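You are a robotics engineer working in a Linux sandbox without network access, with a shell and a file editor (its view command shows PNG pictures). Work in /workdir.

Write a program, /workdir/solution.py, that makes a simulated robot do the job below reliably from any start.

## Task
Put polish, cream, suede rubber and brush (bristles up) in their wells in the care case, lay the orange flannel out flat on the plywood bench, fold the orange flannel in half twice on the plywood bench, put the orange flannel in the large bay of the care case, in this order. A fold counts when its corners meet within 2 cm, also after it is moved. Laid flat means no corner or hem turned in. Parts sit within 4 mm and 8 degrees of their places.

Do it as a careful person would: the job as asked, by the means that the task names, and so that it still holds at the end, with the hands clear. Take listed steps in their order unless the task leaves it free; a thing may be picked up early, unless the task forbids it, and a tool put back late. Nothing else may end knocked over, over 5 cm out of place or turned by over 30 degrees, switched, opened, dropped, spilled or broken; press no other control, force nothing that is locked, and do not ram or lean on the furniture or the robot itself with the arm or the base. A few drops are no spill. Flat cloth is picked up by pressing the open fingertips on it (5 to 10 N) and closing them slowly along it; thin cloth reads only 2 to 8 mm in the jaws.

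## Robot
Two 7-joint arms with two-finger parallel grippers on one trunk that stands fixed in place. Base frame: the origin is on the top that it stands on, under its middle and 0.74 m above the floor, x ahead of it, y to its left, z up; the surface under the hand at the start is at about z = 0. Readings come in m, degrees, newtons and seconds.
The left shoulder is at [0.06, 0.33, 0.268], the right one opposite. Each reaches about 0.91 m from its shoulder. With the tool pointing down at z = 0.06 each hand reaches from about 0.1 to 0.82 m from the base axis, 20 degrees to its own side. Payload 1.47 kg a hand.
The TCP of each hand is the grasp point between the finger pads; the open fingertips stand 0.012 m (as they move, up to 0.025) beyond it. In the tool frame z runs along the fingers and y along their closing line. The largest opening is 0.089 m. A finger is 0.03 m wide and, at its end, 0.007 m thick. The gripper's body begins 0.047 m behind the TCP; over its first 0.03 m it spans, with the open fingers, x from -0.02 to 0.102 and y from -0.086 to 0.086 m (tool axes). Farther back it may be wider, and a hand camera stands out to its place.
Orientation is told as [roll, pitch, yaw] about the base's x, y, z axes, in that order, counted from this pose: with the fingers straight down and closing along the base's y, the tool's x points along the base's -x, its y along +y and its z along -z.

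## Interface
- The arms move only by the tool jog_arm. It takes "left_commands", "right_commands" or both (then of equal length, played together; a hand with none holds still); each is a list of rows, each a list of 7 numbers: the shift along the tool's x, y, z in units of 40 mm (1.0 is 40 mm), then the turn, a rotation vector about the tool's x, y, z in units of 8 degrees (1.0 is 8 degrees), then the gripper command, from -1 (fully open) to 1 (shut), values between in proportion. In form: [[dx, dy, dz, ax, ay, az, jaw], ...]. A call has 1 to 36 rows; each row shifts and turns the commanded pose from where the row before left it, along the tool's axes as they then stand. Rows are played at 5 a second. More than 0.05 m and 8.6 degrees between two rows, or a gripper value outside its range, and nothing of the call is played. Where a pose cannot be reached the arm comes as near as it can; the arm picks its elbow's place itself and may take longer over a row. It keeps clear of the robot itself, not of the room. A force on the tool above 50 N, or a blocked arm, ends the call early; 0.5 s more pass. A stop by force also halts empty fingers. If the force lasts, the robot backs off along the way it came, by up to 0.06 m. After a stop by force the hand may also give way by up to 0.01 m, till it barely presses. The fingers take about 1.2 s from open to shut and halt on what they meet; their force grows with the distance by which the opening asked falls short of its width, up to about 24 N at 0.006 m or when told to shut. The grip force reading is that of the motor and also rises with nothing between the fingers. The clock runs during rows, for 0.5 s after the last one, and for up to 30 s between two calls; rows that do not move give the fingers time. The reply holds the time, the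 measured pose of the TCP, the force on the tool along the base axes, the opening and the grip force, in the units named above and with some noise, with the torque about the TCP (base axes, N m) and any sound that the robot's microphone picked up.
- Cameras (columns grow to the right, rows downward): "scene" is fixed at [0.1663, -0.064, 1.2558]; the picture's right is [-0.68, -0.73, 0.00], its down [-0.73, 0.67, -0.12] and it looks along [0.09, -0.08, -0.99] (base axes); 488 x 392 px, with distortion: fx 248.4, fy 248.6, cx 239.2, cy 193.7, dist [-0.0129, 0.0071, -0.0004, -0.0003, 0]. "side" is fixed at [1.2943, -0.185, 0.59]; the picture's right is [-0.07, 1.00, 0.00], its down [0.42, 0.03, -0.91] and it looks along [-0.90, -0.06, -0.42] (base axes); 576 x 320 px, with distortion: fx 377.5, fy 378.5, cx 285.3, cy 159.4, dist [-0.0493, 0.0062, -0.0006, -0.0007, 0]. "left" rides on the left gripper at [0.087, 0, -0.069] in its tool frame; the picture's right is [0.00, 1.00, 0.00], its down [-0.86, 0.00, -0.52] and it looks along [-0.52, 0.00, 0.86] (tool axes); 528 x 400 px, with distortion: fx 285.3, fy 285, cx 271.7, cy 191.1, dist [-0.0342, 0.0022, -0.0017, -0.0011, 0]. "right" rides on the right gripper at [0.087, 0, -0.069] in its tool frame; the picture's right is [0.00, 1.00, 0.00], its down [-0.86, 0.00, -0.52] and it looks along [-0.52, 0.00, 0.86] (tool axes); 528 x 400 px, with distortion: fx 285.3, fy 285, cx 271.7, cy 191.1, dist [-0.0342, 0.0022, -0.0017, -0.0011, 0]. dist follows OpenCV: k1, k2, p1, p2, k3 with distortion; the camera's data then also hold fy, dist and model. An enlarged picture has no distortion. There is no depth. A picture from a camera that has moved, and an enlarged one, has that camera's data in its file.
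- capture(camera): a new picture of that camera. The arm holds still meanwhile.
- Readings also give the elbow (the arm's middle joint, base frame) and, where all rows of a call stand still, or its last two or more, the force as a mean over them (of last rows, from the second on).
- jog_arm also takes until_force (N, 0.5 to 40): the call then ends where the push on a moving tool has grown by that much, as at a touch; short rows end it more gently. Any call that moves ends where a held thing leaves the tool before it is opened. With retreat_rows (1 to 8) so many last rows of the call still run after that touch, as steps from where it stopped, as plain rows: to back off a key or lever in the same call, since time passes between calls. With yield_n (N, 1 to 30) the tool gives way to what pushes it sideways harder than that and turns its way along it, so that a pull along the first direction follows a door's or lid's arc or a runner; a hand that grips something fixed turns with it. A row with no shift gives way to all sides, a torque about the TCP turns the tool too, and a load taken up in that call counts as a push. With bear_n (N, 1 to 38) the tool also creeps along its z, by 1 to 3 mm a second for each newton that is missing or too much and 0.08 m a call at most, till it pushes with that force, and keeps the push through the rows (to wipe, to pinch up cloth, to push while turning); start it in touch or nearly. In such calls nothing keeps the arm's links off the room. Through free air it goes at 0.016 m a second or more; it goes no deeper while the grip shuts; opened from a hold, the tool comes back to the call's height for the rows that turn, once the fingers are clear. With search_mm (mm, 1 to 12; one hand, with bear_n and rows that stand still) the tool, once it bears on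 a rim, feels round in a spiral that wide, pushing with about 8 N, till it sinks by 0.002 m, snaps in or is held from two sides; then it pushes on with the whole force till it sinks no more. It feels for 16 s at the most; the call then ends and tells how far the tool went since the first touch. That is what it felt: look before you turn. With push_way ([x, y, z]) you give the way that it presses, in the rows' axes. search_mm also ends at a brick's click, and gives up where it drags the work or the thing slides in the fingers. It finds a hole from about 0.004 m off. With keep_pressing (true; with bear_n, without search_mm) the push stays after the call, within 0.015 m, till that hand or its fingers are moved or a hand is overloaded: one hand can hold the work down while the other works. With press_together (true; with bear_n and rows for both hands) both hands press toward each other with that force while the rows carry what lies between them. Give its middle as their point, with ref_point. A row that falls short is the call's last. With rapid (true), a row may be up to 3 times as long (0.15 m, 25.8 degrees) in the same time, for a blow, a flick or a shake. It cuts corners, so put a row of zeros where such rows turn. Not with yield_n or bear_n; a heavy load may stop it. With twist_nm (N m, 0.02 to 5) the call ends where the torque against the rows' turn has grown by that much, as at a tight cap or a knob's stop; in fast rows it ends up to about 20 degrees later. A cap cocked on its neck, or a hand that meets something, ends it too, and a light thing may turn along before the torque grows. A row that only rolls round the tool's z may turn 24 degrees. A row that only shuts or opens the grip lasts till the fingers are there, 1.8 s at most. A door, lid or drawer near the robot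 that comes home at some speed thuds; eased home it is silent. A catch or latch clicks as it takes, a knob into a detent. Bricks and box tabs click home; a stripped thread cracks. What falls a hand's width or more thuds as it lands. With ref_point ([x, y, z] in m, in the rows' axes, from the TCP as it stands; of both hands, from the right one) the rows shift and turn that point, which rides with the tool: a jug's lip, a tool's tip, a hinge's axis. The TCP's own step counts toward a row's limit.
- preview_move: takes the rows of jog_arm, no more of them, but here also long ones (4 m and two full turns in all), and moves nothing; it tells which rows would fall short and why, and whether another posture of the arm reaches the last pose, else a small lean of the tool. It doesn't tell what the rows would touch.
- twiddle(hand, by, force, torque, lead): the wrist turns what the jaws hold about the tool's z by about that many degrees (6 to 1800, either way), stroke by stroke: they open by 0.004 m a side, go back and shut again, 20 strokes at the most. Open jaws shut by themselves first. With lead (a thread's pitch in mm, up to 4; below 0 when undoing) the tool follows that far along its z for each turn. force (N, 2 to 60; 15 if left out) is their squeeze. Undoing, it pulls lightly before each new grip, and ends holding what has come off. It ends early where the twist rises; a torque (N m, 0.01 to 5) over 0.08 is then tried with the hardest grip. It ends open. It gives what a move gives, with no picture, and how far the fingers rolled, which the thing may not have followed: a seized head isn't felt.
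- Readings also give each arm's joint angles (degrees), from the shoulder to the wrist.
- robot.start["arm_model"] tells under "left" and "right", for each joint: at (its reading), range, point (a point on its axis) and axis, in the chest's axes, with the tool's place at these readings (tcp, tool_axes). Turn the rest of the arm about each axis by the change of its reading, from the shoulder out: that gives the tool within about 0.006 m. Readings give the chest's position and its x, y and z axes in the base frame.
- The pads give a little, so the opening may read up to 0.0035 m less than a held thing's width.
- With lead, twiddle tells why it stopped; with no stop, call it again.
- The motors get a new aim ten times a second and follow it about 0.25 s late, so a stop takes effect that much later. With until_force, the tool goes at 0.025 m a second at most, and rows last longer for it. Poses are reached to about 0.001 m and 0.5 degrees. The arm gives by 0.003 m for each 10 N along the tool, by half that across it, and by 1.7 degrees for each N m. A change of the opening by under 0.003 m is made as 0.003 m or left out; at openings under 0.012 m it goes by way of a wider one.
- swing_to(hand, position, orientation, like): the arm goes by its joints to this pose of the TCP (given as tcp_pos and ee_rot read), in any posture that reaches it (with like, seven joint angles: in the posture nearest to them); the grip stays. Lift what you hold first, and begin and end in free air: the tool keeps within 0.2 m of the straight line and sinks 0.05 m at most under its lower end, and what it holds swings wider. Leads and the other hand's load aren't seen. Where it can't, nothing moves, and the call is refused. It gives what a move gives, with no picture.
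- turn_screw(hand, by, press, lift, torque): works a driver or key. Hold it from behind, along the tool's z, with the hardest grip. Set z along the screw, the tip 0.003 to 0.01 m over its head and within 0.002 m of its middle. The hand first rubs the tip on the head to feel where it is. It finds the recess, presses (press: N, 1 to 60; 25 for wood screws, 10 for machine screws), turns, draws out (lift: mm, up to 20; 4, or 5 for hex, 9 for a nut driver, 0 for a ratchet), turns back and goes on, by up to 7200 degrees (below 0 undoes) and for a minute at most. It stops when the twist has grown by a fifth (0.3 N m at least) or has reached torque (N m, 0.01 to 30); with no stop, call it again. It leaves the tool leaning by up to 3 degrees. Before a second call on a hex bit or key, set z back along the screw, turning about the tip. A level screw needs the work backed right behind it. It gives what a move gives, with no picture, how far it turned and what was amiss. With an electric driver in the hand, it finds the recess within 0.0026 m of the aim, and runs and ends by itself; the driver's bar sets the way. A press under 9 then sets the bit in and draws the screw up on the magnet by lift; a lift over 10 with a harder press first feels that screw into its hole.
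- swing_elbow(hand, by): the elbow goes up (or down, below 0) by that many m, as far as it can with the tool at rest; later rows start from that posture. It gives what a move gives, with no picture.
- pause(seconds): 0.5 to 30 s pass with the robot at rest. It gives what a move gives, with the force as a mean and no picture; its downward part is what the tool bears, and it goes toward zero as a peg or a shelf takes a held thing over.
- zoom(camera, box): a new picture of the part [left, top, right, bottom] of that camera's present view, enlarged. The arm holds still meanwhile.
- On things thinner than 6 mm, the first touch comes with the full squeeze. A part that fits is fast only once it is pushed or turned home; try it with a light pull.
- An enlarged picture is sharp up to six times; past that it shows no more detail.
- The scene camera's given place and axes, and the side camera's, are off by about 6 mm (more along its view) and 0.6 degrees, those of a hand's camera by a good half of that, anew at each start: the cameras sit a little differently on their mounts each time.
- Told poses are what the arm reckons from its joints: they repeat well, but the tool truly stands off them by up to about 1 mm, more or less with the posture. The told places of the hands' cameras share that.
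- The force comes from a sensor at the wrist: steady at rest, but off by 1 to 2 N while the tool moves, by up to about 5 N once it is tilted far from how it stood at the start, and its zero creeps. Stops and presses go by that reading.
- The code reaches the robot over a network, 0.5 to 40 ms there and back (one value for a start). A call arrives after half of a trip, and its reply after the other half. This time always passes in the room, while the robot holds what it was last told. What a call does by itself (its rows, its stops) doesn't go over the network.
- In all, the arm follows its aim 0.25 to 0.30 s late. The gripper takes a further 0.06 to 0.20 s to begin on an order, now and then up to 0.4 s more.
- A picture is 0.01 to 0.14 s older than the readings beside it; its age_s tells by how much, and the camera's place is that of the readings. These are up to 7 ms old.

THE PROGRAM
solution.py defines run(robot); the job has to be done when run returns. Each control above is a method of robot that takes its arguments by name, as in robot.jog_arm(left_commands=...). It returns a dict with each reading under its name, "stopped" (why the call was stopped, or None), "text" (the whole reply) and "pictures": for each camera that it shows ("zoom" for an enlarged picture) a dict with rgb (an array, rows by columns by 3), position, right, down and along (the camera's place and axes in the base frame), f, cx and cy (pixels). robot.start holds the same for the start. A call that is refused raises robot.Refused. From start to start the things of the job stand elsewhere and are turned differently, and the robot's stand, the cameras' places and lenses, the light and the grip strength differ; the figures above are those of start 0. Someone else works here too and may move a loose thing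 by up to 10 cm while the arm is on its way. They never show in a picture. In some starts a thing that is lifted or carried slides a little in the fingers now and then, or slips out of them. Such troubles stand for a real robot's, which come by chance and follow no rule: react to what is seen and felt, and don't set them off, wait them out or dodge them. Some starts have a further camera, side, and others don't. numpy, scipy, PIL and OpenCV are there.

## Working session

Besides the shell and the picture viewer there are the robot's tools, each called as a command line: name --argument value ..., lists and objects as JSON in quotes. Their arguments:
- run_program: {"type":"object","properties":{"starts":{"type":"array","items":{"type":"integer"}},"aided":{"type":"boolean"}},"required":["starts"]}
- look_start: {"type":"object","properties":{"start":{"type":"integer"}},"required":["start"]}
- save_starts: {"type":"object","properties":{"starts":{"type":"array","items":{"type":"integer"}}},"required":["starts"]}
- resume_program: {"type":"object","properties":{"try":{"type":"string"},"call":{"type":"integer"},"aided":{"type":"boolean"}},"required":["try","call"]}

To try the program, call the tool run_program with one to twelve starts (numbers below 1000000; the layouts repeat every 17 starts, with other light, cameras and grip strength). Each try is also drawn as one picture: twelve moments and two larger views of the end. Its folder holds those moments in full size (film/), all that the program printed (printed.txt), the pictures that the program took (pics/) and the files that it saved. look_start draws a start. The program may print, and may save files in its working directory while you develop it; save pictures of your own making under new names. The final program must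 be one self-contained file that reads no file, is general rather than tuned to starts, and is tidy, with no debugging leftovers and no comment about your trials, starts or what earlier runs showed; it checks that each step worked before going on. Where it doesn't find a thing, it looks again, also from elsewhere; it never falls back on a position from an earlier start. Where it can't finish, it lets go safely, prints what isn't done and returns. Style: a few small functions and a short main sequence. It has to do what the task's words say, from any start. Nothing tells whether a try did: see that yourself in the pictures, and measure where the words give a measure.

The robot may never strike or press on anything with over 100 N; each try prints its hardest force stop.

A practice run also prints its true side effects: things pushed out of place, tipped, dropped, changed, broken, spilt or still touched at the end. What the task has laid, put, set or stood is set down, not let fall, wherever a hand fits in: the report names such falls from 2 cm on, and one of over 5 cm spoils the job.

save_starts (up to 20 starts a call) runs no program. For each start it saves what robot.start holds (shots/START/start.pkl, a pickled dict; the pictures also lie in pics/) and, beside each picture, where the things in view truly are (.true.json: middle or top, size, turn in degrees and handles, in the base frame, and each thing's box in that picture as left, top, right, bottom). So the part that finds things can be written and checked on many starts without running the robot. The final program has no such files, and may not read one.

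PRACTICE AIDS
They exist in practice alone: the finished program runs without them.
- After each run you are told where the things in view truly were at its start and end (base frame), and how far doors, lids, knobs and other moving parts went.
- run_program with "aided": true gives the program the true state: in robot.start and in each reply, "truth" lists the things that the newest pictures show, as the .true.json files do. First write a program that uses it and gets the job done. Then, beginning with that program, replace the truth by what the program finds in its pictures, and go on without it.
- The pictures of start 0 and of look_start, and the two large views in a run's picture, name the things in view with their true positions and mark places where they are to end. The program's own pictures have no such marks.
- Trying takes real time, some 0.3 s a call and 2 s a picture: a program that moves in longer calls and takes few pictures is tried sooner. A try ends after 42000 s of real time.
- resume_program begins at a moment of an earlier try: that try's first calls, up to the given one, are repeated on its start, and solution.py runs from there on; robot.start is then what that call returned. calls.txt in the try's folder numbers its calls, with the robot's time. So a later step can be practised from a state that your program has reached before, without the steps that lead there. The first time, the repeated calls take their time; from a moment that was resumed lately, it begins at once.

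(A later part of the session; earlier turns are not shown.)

View /tmp/m.png

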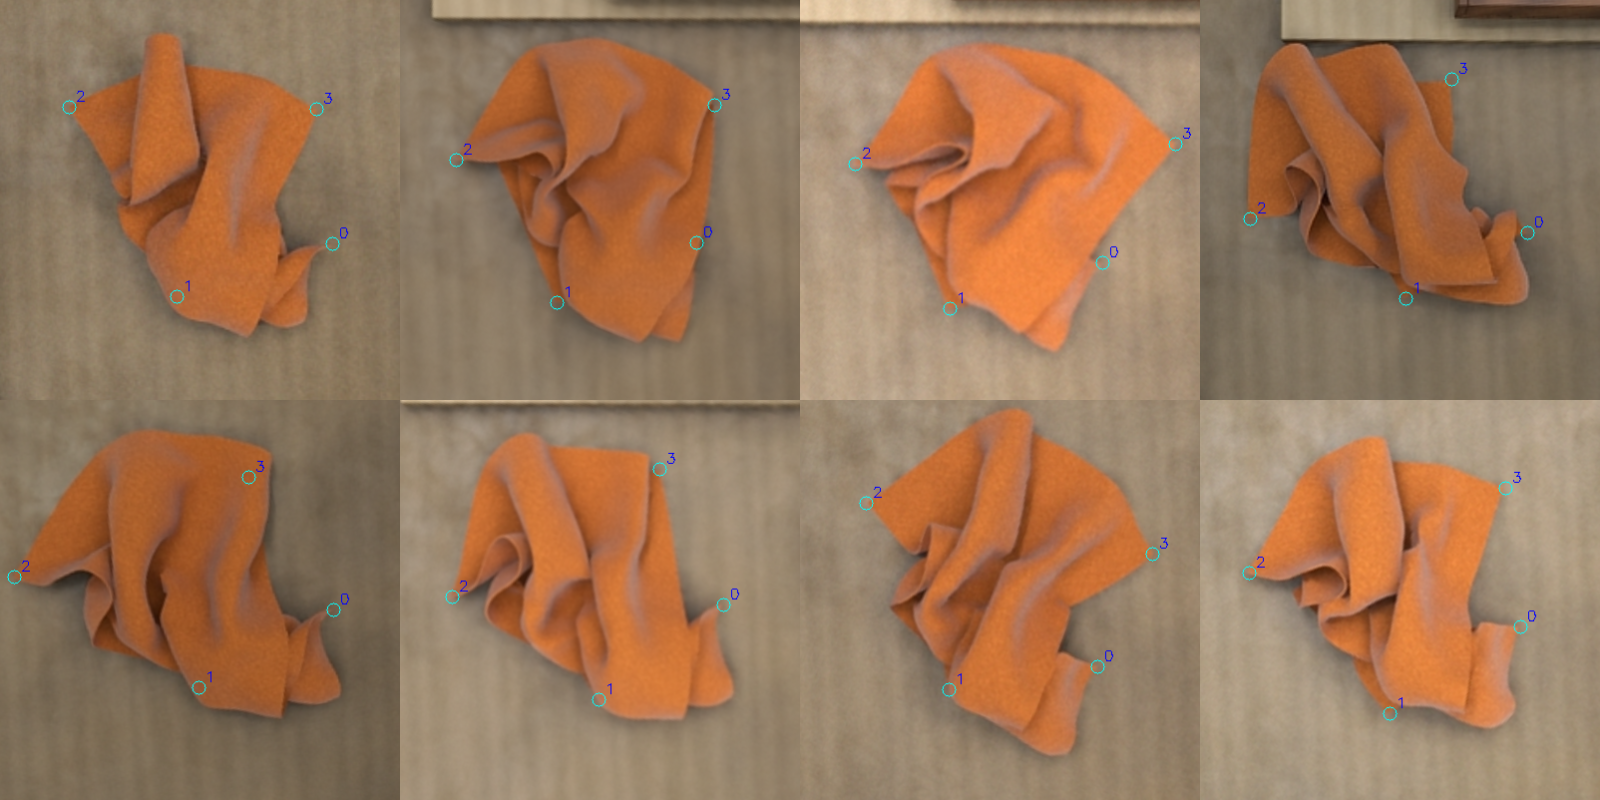

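```bash
cd /workdir; ls; wc -l src/*.py; cat src/p5.py
```

```text
dev
pics
runs
shots
solution.py
src
start0
  295 src/p1.py
  112 src/p2.py
  282 src/p3.py
  215 src/p4.py
  141 src/p5.py
  401 src/p6.py
 1446 total
# ---------------------------------------------------------------- seeing the flannel and the bench

FLANNEL = 0.295  # its side
PITCH = 0.001  # of its maps
SHAPES = [([289, 288], [312, 308], 17), ([289, 138], [313, 156], 14), ([143, 141], [164, 160], 14)]  # box and dent, mm
FRONT = 0.16  # from the flat flannel's middle to the bench's front edge
OUT = 45  # the way out over the bench's cut corner
Site = namedtuple("Site", "case edge place")  # the case, the cut corner's middle, the flat flannel's middle
Tip = namedtuple("Tip", "at into doubt", defaults=[0])  # the doubt is small for the cloth's own corners
Flannel = namedtuple("Flannel", "middle yaw size dent share ridge outline tips")  # dent: from its box to its outline


def on_case(points, case):
    """Which of these points lie on the case or close beside it."""
    return (np.abs((points - in_case(case, [0, -0.1], 0)) @ turn(case[2] * UP))[..., :2] < [0.12, 0.188]).all(-1)


def orange_in(picture, middle, half, case):
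    """A map round `middle`: the flannel's mask (None if it is not there), and each pixel's place and steepness."""
    plan, places = from_above(picture, middle, half, PITCH)
    rg, gb, _ = colours(plan, 0.8)
    patches = blobs(smoothed((rg > 0.31) & (~on_case(places, case) | (gb > 0.45)), 3, 5), 900)
    mask = max(patches, key=lambda patch: (gb[patch] > 0.5).sum(), default=None)
    if mask is None or (gb[mask] > 0.5).sum() < 500:
        return None, places, None
    return ndimage.binary_fill_holes(mask), places, np.clip(np.percentile(gb[mask], 85) - gb, 0, 1)


def outline_of(mask, places):
    """Points a millimetre apart round a mask, anticlockwise."""
    points = ndimage.gaussian_filter1d(places[border(mask)], 1.0, axis=0, mode="wrap")
    points = points[::int(np.sign(np.cross(points, np.roll(points, -1, 0))[:, 2].sum())) or 1]
    points = np.r_[points, points[:1]]
    along = np.r_[0, np.cumsum(norm(np.diff(points, axis=0)))]
    return np.stack([np.interp(np.arange(0, along[-1], 0.001), along, axis) for axis in points.T], 1)


def straight(points):
    """The direction of a row of points, and how far they stray from it."""
    offsets = points - points.mean(0)
    way = np.linalg.svd(offsets, full_matrices=False)[2][0]
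    return way * np.sign(way @ offsets[-1]), norm(np.cross(offsets, way)).max()


def tips_of(outline, places, steepness):
    """The outline's corners. The cloth's own are square, with straight hems, and lie level; they come first."""
    before, after = unit(outline - np.roll(outline, 14, 0)), unit(np.roll(outline, -14, 0) - outline)
    bend = np.degrees(np.arctan2(np.cross(before, after)[:, 2], (before * after).sum(1)))
    tips = []
    for i in np.flatnonzero((bend == ndimage.maximum_filter1d(bend, 29, mode="wrap")) & (bend > 45)):
        ways, strays = zip(*(straight(outline[(i + way * np.arange(4, 30)) % len(outline)]) for way in (1, -1)))
        distance = norm(places - outline[i])
        slopes = [steepness[distance <= max(reach, distance.min())].mean() / 0.1 for reach in (0.02, 0.05)]
        angle = abs(wrap(bearing(ways[0]) - bearing(ways[1])))
        doubt = norm([(angle - 90) / 15, max(strays) / 0.0015, *slopes]) ** 2
        tips.append(Tip(outline[i] * [1, 1, 0], bearing(sum(ways)), doubt))
    return sorted(tips, key=lambda tip: tip.doubt)


def ridge_of(steepness, inner):
    """How far the steepest square centimetre or two stand out from the cloth round them."""
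    near, wide = (ndimage.gaussian_filter(steepness * inner, reach)[inner]
                  / ndimage.gaussian_filter(inner * 1.0, reach)[inner] for reach in (2.5, 16))
    return np.sort(near - wide)[-150:][0]


def flannel_in(picture, middle, half, case):
    """The flannel as this picture shows it round `middle`, or None."""
    mask, places, steepness = orange_in(picture, middle, half, case)
    if mask is None:
        return None
    outline, inner = outline_of(mask, places), ndimage.binary_erosion(mask, iterations=3)
    box = (x, y), size, yaw = cv2.minAreaRect(outline[:, :2].astype("f4") * 1000)
    corners = cv2.boxPoints(box) / 1000
    rim = np.linspace(corners, np.roll(corners, 1, 0), 20).reshape(-1, 1, 2)
    return Flannel(np.array([x / 1000, y / 1000, 0]), yaw + 90 * (size[0] < size[1]), np.sort(size)[::-1] / 1000,
                   norm(rim - outline[:, :2]).min(1).max(), mask.sum() * (PITCH / FLANNEL) ** 2,
                   ridge_of(steepness, inner), outline, tips_of(outline, places[inner], steepness[inner]))


def find_flannel(arms, case, guess):
    """Looks down on the flannel, first where it should be and then all over the bench."""
    for spot in [guess, *SEARCH_SPOTS[::-1], guess]:
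        for _ in range(4):
            picture = next(views(arms, spot, 0.48, 0.24, slants=(0,)), None) or next(views(arms, spot, 0.4), None)
            flannel = picture and flannel_in(picture, spot + (0.002 + CASE_FLOOR * on_case(spot, case)) * UP, 0.3, case)
            if not flannel:
                break
            if norm(flannel.middle - spot) < 0.04:
                return flannel
            spot = flannel.middle
    raise Unfinished("the flannel was not found")


def has_shape(flannel, folds, slack=0):
    """Whether the flannel lies as it should after so many folds (give or take `slack` mm), with nothing turned in."""
    least, most, dent = SHAPES[folds]
    size, corners = flannel.size * 1000, sum(tip.doubt < 8 for tip in flannel.tips)
    fits = (size + slack > least).all() and (size - slack < most).all() and flannel.dent * 1000 - slack < dent
    return fits and flannel.ridge < 0.18 + 0.003 * slack and (folds > 0 or corners >= 4)


def corner_of(flannel, way):
    """The flannel's outermost point on this bearing."""
    return flannel.outline[np.argmax(flannel.outline @ heading(way))] * [1, 1, 0]


def end_of(flannel, way):
    """The middle of the flannel's side that faces about this way, and the way that it does face."""
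    left, right = corner_of(flannel, way + 45), corner_of(flannel, way - 45)
    return Tip((left + right) / 2, way + wrap(bearing(left - right) - 90 - way))


def cut_corner_in(picture, middle):
    """The middle of the bench's cut far left corner and the x of its front edge; None if they are not in view."""
    plan, places = from_above(picture, middle, 0.22, PITCH)
    rg, gb, _ = colours(plan)
    wood = blobs(smoothed(rg + gb > 0.25, 5, 21), 20000)
    if not wood:
        return None
    rim = outline_of(wood[0], places)
    front, cut, left = ((rim @ heading(way)) for way in (0, OUT, 90))
    x, out, y = (np.median(far[far > far.max() - 0.006]) for far in (front, cut, left))
    length = np.sqrt(2) * (x + y) - 2 * out
    on_cut = np.count_nonzero(np.abs(cut - out) < 0.003) * 0.001
    if length < 0.1 or on_cut < 0.7 * length or max(x - middle[0], y - middle[1]) > 0.2:
        return None
    return np.array([x, y, 0]) - (length / 2 - 0.002) * heading(OUT), x


def find_site(arms, case):
    """Measures the bench's cut corner, where the flannel can be gripped by its faces, and the free place beside it."""
    for aside in ([0, 0.4], [0, 0.48], [-0.06, 0.34], [0.05, 0.44], [0, 0.56], [0, 0.3]):
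        spot = np.r_[case[:2] + aside, 0]
        for picture in itertools.islice(views(arms, spot, 0.4, hands=["left"], slants=(0,)), 2):
            if found := cut_corner_in(picture, spot):
                edge, front = found
                return Site(case, edge, np.array([front - FRONT, max(edge[1] - 0.212, case[1] + 0.24), 0]))
    raise Unfinished("the bench's corner was not found")
```

```bash
cd /workdir; cat src/p6.py
```

```text
# ---------------------------------------------------------------- holding the flannel

EMPTY = 0.0007  # the most that the jaws read with nothing in them
PLEAT, ANY = (0.0017, 0.0039), (0.001, 0.02)  # what they read with a pleat of one layer, or with any cloth
PINCH, FLAP, MARGIN = 0.034, 0.03, 0.017  # a pinch's opening, and how far it lies from the hem and from the side


def touching(point, yaw, jaw=0, lean=0, toward=0):
    """The pose with the lowest edge of the fingertips at a point."""
    p = pose(point, yaw, jaw, lean, toward)
    tool = axes(p)
    return shifted(p, tool[:, 0] * np.clip(0.06 * tool[2, 0], -0.011, 0.011) - tool[:, 2] * tip_length(jaw))


def with_finger_still(p, jaw, way):
    """The jaws open to this width by moving only the finger that lies toward `way`."""
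    line = axes(p)[:, 1]
    return with_jaw(shifted(p, line * np.sign(line @ way) * (jaw - p[6]) / 2), jaw)


def raised(p, by):
    return shifted(p, by * UP)


def held_at(hand, point, yaw):
    """The shut fingertips at a point, leaning as far as the arm needs to reach it."""
    out, high = (point - [0.06, 0.33 * SIDE[hand], 0]) * [1, 1, 0], min(1, point[2] / 0.25)
    beyond = norm(out) - np.clip(norm(out), 0.25 + 0.14 * high, 0.66 - 0.16 * high)
    return touching(point, yaw, 0, np.clip(190 * beyond, -40, 40), bearing(out))


def pinches(hand, point, line, jaw=PINCH):
    """Yields (cost, pose) of the ways to stand both fingertips on a point, to shut along this bearing."""
    for yaw, lean in itertools.product(wrist_yaws(hand, line + 90), (0, 12, -12, 24, -24)):
        p = touching(point, yaw, jaw, lean, yaw)
        if room({hand: p}) > 0:
            yield 0.0006 * abs(lean), p


def go(arms, way, **options):
    """A move that has to go through with the flannel still in the jaws that held it."""
    if not arms.move(way, **options) or any(arms.width(hand) < EMPTY for hand in arms.holding):
        raise Mishap


def begin(arms, options):
    """Takes the hands to the start of the roomiest of their (cost, way) options. Returns those ways, or None."""
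    plans = [dict(zip(options, choice)) for choice in itertools.product(*options.values())]
    plans = [(sum(cost for cost, _ in plan.values()), {hand: way for hand, (_, way) in plan.items()}) for plan in plans]
    plans = [(min(0.02, way_room(ways, 2)) - cost, ways) for cost, ways in plans]
    for merit, ways in sorted(plans, key=lambda plan: -plan[0])[:5]:
        starts = {hand: way[0] for hand, way in ways.items() if hand not in arms.holding}
        if merit > -0.015 and arms.travel(starts) and arms.can_go({hand: way[1:] for hand, way in ways.items()}):
            return ways
    return None


def press(arms, poses, force):
    """Brings the fingertips down till they stand on the cloth."""
    arms.move({hand: raised(p, 0.016) for hand, p in poses.items()}, step=0.012, until_force=6)
    for _ in range(4):
        before = dict(arms.at)
        arms.move({hand: arms.at[hand] for hand in poses}, rest=3, bear_n=force)
        if all(before[hand][2] - arms.at[hand][2] < 0.004 for hand in poses):
            break


def gripping(arms, hand, widths):
    return widths[0] < arms.width(hand) < widths[1]


def pinch(arms, poses, widths):
    """Presses the open fingertips on the cloth, shuts them slowly along it and lifts the pleat."""
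    arms.holding |= set(poses)
    again = dict(poses)
    for along in (0.005, -0.006, None) if widths == ANY else [None]:
        press(arms, again, 6)
        jaws = [PINCH, *np.linspace(PINCH, 0.009, 5), 0, 0, 0]
        arms.move({hand: [with_jaw(arms.at[hand], jaw) for jaw in jaws] for hand in again}, bear_n=7)
        again = {hand: p for hand, p in poses.items() if not gripping(arms, hand, PLEAT)}
        if not along or all(gripping(arms, hand, (0.0014, 0.0055)) for hand in poses):
            break
        arms.move({hand: [with_jaw(arms.at[hand], jaw) for jaw in jaws[::-1]] for hand in again}, bear_n=5)
        again = {hand: shifted(p, along * axes(p)[:, 1]) for hand, p in again.items()}
        arms.move({hand: [raised(arms.at[hand], 0.02), raised(p, 0.02)] for hand, p in again.items()}, step=0.01)
    if not all(gripping(arms, hand, widths) for hand in poses):
        raise Mishap
    go(arms, {hand: raised(arms.at[hand], 0.035) for hand in poses}, step=0.01, rest=2)


def pin(arms, way):
    """Stands the shut fingers on the cloth, leaning toward this bearing so that only the rear one presses."""
    arms.move({hand: touching(fingertips(arms.at[hand]), arms.at[hand][3], 0, 12, way) for hand in arms.holding})
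    arms.move({hand: arms.at[hand] for hand in arms.holding}, rest=3, bear_n=4)


def unpin(arms, way):
    """Opens the front fingers, which lets the cloth spring out, and lifts off."""
    hands = sorted(arms.holding)
    arms.holding.clear()
    jaws = [0, 0.01, 0.02, 0.03, 0.04]
    arms.move({hand: [with_finger_still(arms.at[hand], jaw, heading(way)) for jaw in jaws] for hand in hands},
              rest=5, bear_n=4)
    arms.move({hand: raised(arms.at[hand], 0.05) for hand in hands}, step=0.015)


def let_go(arms):
    """Lowers whatever the hands hold till they touch down, and opens them there."""
    hands = sorted(arms.holding)
    arms.holding.clear()
    if hands:
        arms.move({hand: raised(arms.at[hand], 0.03 - arms.at[hand][2]) for hand in hands}, step=0.005, until_force=5)
        arms.move({hand: [with_jaw(arms.at[hand], jaw) for jaw in (0.01, 0.02, 0.03, 0.04)] for hand in hands}, rest=2)
        arms.move({hand: raised(arms.at[hand], 0.05) for hand in hands}, step=0.015)


def drag(arms, moves, lines, jaw, spin=0):
    """Presses fingertips lightly on the flannel and slides it, each hand from one point to another."""
    ways = begin(arms, {hand: [
        (cost + 0.00002 * abs(abs(p[3]) - 180), [raised(p, 0.08), p, p + np.r_[end - start, spin, 0, 0, 0]])
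        for line in lines for cost, p in pinches(hand, start, line, jaw) if not (cost and spin)]
        for hand, (start, end) in moves.items()})
    if ways is None:
        raise Mishap
    press(arms, {hand: way[1] for hand, way in ways.items()}, 4)
    arms.move({hand: np.r_[way[2][:2], arms.at[hand][2], way[2][3:]] for hand, way in ways.items()},
              step=0.01, rest=2, bear_n=4)
    go(arms, {hand: raised(arms.at[hand], 0.04) for hand in ways}, step=0.015)


def hem_way(middle, span, yaws, steps):
    """The ways of hands that carry a hem of this span through (ahead, height) steps from a point."""
    return {hand: [held_at(hand, middle + [x, SIDE[hand] * span / 2, z], yaw) for x, z in steps]
            for hand, yaw in yaws.items()}


def stretch(arms, span):
    """Draws the hands apart till the hem between them is taut. Returns their distance."""
    slack = arms.force("right")[1] - arms.force("left")[1]
    while span < FLANNEL - 2 * MARGIN - 0.005:
        go(arms, {hand: shifted(arms.at[hand], [0, 0.003 * SIDE[hand], 0]) for hand in SIDE}, rest=2)
        if arms.force("right")[1] - arms.force("left")[1] > slack + 2.5:
            break
        span += 0.006
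    return span


def hang_up(arms, spots, middle, steps, widths):
    """Pinches two spots, turns them to face ahead and holds the flannel taut between them at the first step.

    Returns the span and the hands' yaws, or None if some step is out of reach.
    """
    options = {}
    for hand, spot in spots.items():
        grips = [(0, arms.at[hand])] if hand in arms.holding else pinches(hand, spot.at, spot.into)
        options[hand] = [(cost, [raised(p, 0.08 * (hand not in arms.holding)), p, raised(p, 0.05),
                                 *hem_way(middle, 0.24, {hand: p[3] - wrap(spot.into)}, steps)[hand]])
                         for cost, p in grips]
    ways = begin(arms, options)
    if ways is None:
        return None
    pinch(arms, {hand: way[1] for hand, way in ways.items() if hand not in arms.holding}, widths)
    yaws = {hand: way[-1][3] for hand, way in ways.items()}
    span = min(0.266, norm(fingertips(arms.at["left"]) - fingertips(arms.at["right"])) - 0.001)
    go(arms, hem_way(middle, span, yaws, steps[:1]), step=0.025, rest=3)
    return stretch(arms, span), yaws


# ---------------------------------------------------------------- laying the flannel flat

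TRAIL = [(-0.30, 0.39), (-0.36, 0.375), (-0.30, 0.335), (-0.2, 0.24), (-0.09, 0.09), (-0.04, 0.03), (0, 0.012)]
SPREAD = [(-0.06, 0.325), (-0.11, 0.285), (-0.115, 0.25), (-0.06, 0.215), (0.01, 0.16), (0.09, 0.075)]
OVER_EDGE = [(FRONT + 0.005, 0.025), (FRONT + 0.022, 0.004)]


def share_a_hem(a, b, slack=30):
    """Whether two tips lie as the two ends of one hem would."""
    apart = a.at - b.at
    turns = np.array([wrap(a.into - bearing(-apart)), wrap(b.into - bearing(apart))])
    return 0.21 < norm(apart) < 0.305 and turns.prod() < 0 and (np.abs(np.abs(turns) - 45) < slack).all()


def lay_out(arms, site, hung, sure):
    """Draws the hanging flannel down over the bench and lets go.

    If it surely hangs by a hem, that hem is let go just beyond the bench's edge, so that the pleats drop out of it,
    and the flannel is then slid back on to the bench.
    """
    go(arms, hem_way(site.place, *hung, SPREAD[1:]), step=0.018)
    go(arms, hem_way(site.place, *hung, OVER_EDGE if sure else [(0.115, 0.025), (0.11, 0.008)]), step=0.01)
    arms.holding.clear()
    ways = {hand: [with_finger_still(with_jaw(arms.at[hand], 0), jaw, heading(0)) for jaw in (0.01, 0.02, 0.03, 0.04, 0.04)]
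            for hand in SIDE}
    arms.move({hand: way + [shifted(way[-1], [0.012, 0, z]) for z in (0.02, 0.07)] for hand, way in ways.items()}, step=0.015)
    if sure:
        flannel = find_flannel(arms, site.case, site.place + [0.05, 0, 0])
        hem = np.array([np.percentile(flannel.outline[:, 0], 8), flannel.middle[1], 0])
        ends = np.array([hem, site.place - [FLANNEL / 2, 0, 0]])
        drag(arms, {hand: ends + [0.085, 0.095 * side, 0] for hand, side in SIDE.items()}, [0, 90], 0.01)


def spread(arms, site, left, right, sure=False):
    """Lifts the flannel by two corners and lays it out. False if they are out of reach."""
    ahead = 1 if abs(wrap(right.into + 90 - bearing(left.at - right.at))) > 90 else -1
    spots = {}
    for hand, tip in zip(SIDE, (left, right)):
        side, hem = tip.into - 45 * ahead * SIDE[hand], tip.into + 45 * ahead * SIDE[hand]
        spots[hand] = Tip(tip.at + MARGIN * heading(hem) + FLAP * heading(side), side + 90 + 90 * ahead)
    hung = hang_up(arms, spots, site.place, SPREAD + OVER_EDGE, ANY)
    if hung:
        lay_out(arms, site, hung, sure and max(map(arms.width, SIDE)) < PLEAT[1])
    return bool(hung)


def trail_way(end, yaw):
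    return [held_at("left", end + [0, y, z], yaw) for y, z in TRAIL]


def trail(arms, end, tips):
    """Lifts the flannel by the first tip in the left hand's reach and draws it out toward `end`. Holds on."""
    for tip in tips:
        ways = begin(arms, {"left": [
            (cost + 0.00002 * abs(yaw - 180), [raised(p, 0.08), p, raised(p, 0.05), *trail_way(end, yaw)])
            for cost, p in pinches("left", tip.at + 0.027 * heading(tip.into), tip.into)
            for yaw in wrist_yaws("left", p[3] + 270 - tip.into, 360)]})
        if ways:
            pinch(arms, {"left": ways["left"][1]}, ANY)
            go(arms, {"left": ways["left"][3]}, step=0.025, rest=3)
            return go(arms, {"left": ways["left"][4:]}, step=0.02)
    raise Mishap


def second_grips(arms, site, held):
    """Where to take the trailing flannel next: the neighbours of the held corner if they show, else its widest points."""
    middle = held.at - [0, 0.19, 0]
    picture = next(views(arms, middle, 0.4, 0.2, slants=(0, -15, 15, -28, 28)), None)
    flannel = picture and flannel_in(picture, middle + 0.002 * UP, 0.25, site.case)
    if not flannel:
        raise Mishap
    rim = flannel.outline[np.abs(norm(flannel.outline - held.at) - 0.24) < 0.04] * [1, 1, 0]
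    widest = [(rim[np.argmax(side * rim[:, 0])], side) for side in (1, -1) if len(rim)]
    return [tip for tip in flannel.tips if tip.doubt < 12 and 0.19 < norm(tip.at - held.at) < 0.305
            and 15 < abs(wrap(tip.into - bearing(held.at - tip.at))) < 80] + [
        Tip(at, bearing(held.at - at) + 45 * side) for at, side in widest]


def flatten(arms, site, flannel, shake):
    """One try at laying the flannel flat: by two corners in view, or by one and the next that then shows."""
    end = np.array([0.38, site.place[1] + 0.19, 0])
    if shake:
        aside = (flannel.size[0] - flannel.size[1]) / 2 * heading(flannel.yaw % 180)
        trail(arms, end, [Tip(flannel.middle + aside, flannel.yaw + way) for way in (90, 0)])
        return let_go(arms)
    pairs = [sorted(pair, key=lambda tip: -tip.at[1]) for pair in itertools.combinations(flannel.tips, 2)
             if max(tip.doubt for tip in pair) < 8 and share_a_hem(*pair)]
    pairs = sorted(pairs, key=lambda pair: pair[0].doubt + pair[1].doubt)
    if not any(spread(arms, site, a, b, flannel.share > 0.62) for a, b in pairs if a.at[1] - b.at[1] > 0.12):
        trail(arms, end, sorted(flannel.tips, key=lambda tip: tip.doubt + 20 * tip.at[1]))
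        held = Tip(end + [0, 0.027, 0], 270)
        if not any(spread(arms, site, held, tip) for tip in second_grips(arms, site, held)):
            let_go(arms)


# ---------------------------------------------------------------- folding the flannel

HALF = (FLANNEL - PINCH) / 2  # what hangs below a pinch on the middle line
LAY = [(-0.08, HALF + 0.03), (-0.08, HALF + 0.008), (-0.01, HALF - 0.025), (0.045, HALF - 0.07), (0.09, 0.025),
       (0.12, 0.008)]
OVERHANG, CLEAR = 0.024, 0.004  # of the cloth's hem and of the lower fingertip, beyond the bench's edge
FLIP = np.array([(0.03, 0.025, 45), (0.2, 0.075, 25), (0.5, 0.115, 0), (0.75, 0.08, -20), (0.94, 0.032, -15),
                 (1, 0.011, 0)])  # part of the way, height, lean


def fold_once(arms, site, flannel):
    """Lifts the flannel by its middle line, so that its halves hang together, and draws them down on to the bench."""
    (x, y, yaw), _ = rectangle(flannel.outline)
    yaw = wrap(yaw, 90)
    spots = {hand: Tip([x, y, 0] + (FLANNEL / 2 - MARGIN) * heading(yaw + 90 * side), yaw) for hand, side in SIDE.items()}
    hung = hang_up(arms, spots, site.place, LAY, PLEAT)
    if not hung:
        raise Mishap
    go(arms, hem_way(site.place, *hung, LAY[1:]), step=0.01, rest=2)
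    pin(arms, 0)
    unpin(arms, 0)


def slide_to_edge(arms, site, flannel, folds, way):
    """Slides the flannel till the side that faces this way juts over the cut corner. Returns it and the far side."""
    for _ in range(5):
        if not has_shape(flannel, folds, 6):
            break
        way += wrap(flannel.yaw - way, 90)
        hem, aim = end_of(flannel, way), site.edge + OVERHANG * heading(OUT)
        off, spin = (hem.at - aim) @ turn(OUT * UP), wrap(OUT - hem.into)
        if (np.abs(off[:2]) < [0.003, 0.008]).all() and abs(spin) < 3:
            return hem, end_of(flannel, way + 180)
        goal = aim - turn(spin * UP) @ (hem.at - flannel.middle)
        drag(arms, {"left": (flannel.middle, goal)}, [flannel.yaw, flannel.yaw + 90], 0.07, spin)
        flannel, way = find_flannel(arms, site.case, goal), OUT
    raise Mishap


def grip_faces(arms, site, hem, least):
    """Brings one finger up from below the jutting hem and shuts the other on it. Returns how deep it holds it."""
    out, depth = heading(hem.into), (hem.at - site.edge) @ heading(OUT) - CLEAR
    way = [with_finger_still(touching(hem.at + (beyond - depth) * out + z * UP, hem.into + 90, 0, 50, hem.into + 180), jaw, UP)
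           for beyond, z, jaw in ((0.035, 0.1, 0.06), (0.035, -0.032, 0.06), (0, -0.032, 0.06), (0, -0.012, 0.045),
                                  (0, 0.002, 0.03), (0, 0.005, 0.009), (0, 0.005, 0))]
    if not (arms.travel({"left": way[0]}) and arms.can_go({"left": way[1:]})):
        raise Mishap
    go(arms, {"left": way[1]}, step=0.02)
    go(arms, {"left": way[2]}, step=0.012, rest=2)
    go(arms, {"left": way[3:]}, step=0.006, rest=5)
    if arms.width("left") < least:
        arms.move({"left": way[-2::-1]}, step=0.012)
        raise Mishap
    arms.holding.add("left")
    return depth


def fold_again(arms, site, flannel):
    """Grips one end of the strip at the bench's cut corner and turns it over on to the other end."""
    hem, far = slide_to_edge(arms, site, flannel, 1, OUT + wrap(flannel.yaw - OUT, 180))
    depth = grip_faces(arms, site, hem, 0.0019)
    start, end = (side.at - depth * heading(side.into) for side in (hem, far))
    facing = [hem.into + part * wrap(far.into + 180 - hem.into) for part in FLIP[:, 0]]
    go(arms, {"left": [touching(start + part * (end - start) + z * UP, way + 90, 0, lean, way + 180)
                       for (part, z, lean), way in zip(FLIP, facing)]}, step=0.012, rest=2)
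    pin(arms, far.into)
    unpin(arms, far.into)


def put_in_bay(arms, site, flannel):
    """Grips the four hems at the bench's cut corner, carries the flannel over and lays it in the large bay."""
    hem, far = slide_to_edge(arms, site, flannel, 2, OUT + 180)
    depth = grip_faces(arms, site, hem, 0.004)
    case = find_case(arms, site.case, ["right"])
    arms.travel({})
    body, yaw = norm(hem.at - far.at) - depth, case[2]
    end = in_case(case, np.add(BAY, [0, (body - depth) / 2]), CASE_FLOOR)
    way = [touching(hem.at - (depth + back) * heading(OUT) + z * UP, OUT + 90, 0, lean, OUT + 180)
           for back, z, lean in ((0.005, 0.03, 45), (0.04, 0.1, 25), (0.08, 0.19, 10))]
    way += [touching(end + y * heading(yaw + 90) + z * UP, yaw + 180, 0, lean, yaw - 90) for y, z, lean in (
        (0.05, body + 0.07, 25), (0.01 - body, body + 0.05, 35), (-0.005 - body, body + 0.015, 35),
        (0.025 - body, body - 0.015, 35), (-0.03, 0.04, 25), (0, 0.012, 20))]
    go(arms, {"left": way[:3]}, step=0.012)
    go(arms, {"left": way[3:6]}, step=0.015, rest=4)
    go(arms, {"left": way[6:]}, step=0.01, rest=2, until_force=10)
    arms.holding.clear()
    arms.move({"left": [with_finger_still(way[-1], jaw, UP) for jaw in (0.01, 0.02, 0.03)]}, rest=2)
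    arms.move({"left": [shifted(arms.at["left"], y * heading(yaw + 90) + z * UP) for y, z in ((0.02, 0.004), (0.026, 0.055))]},
              step=0.008)


def lies_in_bay(flannel, case):
    local = (flannel.outline - in_case(case, BAY, 0)) @ turn(case[2] * UP)
    return np.abs(local[:, :2]).max() < 0.105


def folds_seen(flannel, case, before):
    """How often the flannel on the bench is folded: once more than before, or still as often. None if it is untidy."""
    if on_case(flannel.outline, case).mean() > 0.1:
        return None
    states = [(0, 0)] if before is None else [(min(before + 1, 2), 0), (before, 6 * (before > 0))]
    return next((folds for folds, slack in states if has_shape(flannel, folds, slack)), None)


def pack_flannel(arms, case):
    """Lays the flannel flat, folds it twice and puts it in the bay, looking at it after each step."""
    site, folds, tries = find_site(arms, case), None, 0
    guess = site.place
    for _ in range(36):
        if folds == 2:
            site = site._replace(case=find_case(arms, site.case))
        flannel = find_flannel(arms, site.case, guess)
        if folds == 2 and lies_in_bay(flannel, site.case) and has_shape(flannel, 2, 6):
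            return
        was_folded, folds = bool(folds), folds_seen(flannel, site.case, folds)
        tries = tries + 1 if folds is None else 0
        try:
            if folds is None:
                guess = site.place
                flatten(arms, site, flannel, was_folded or tries % 7 == 0 and flannel.share < 0.7)
            else:
                guess = [site.place + [0.06, 0, 0], site.edge - 0.19 * heading(OUT), in_case(site.case, BAY, 0)][folds]
                [fold_once, fold_again, put_in_bay][folds](arms, site, flannel)
        except Mishap:
            let_go(arms)
    raise Unfinished("the flannel does not lie folded in the large bay")


# ---------------------------------------------------------------- the job

def run(robot):
    arms = Arms(robot)
    try:
        pack_flannel(arms, pack_parts(arms))
    except (Unfinished, robot.Refused) as reason:
        let_go(arms)
        print("Not finished:", reason)
    arms.travel({})
```

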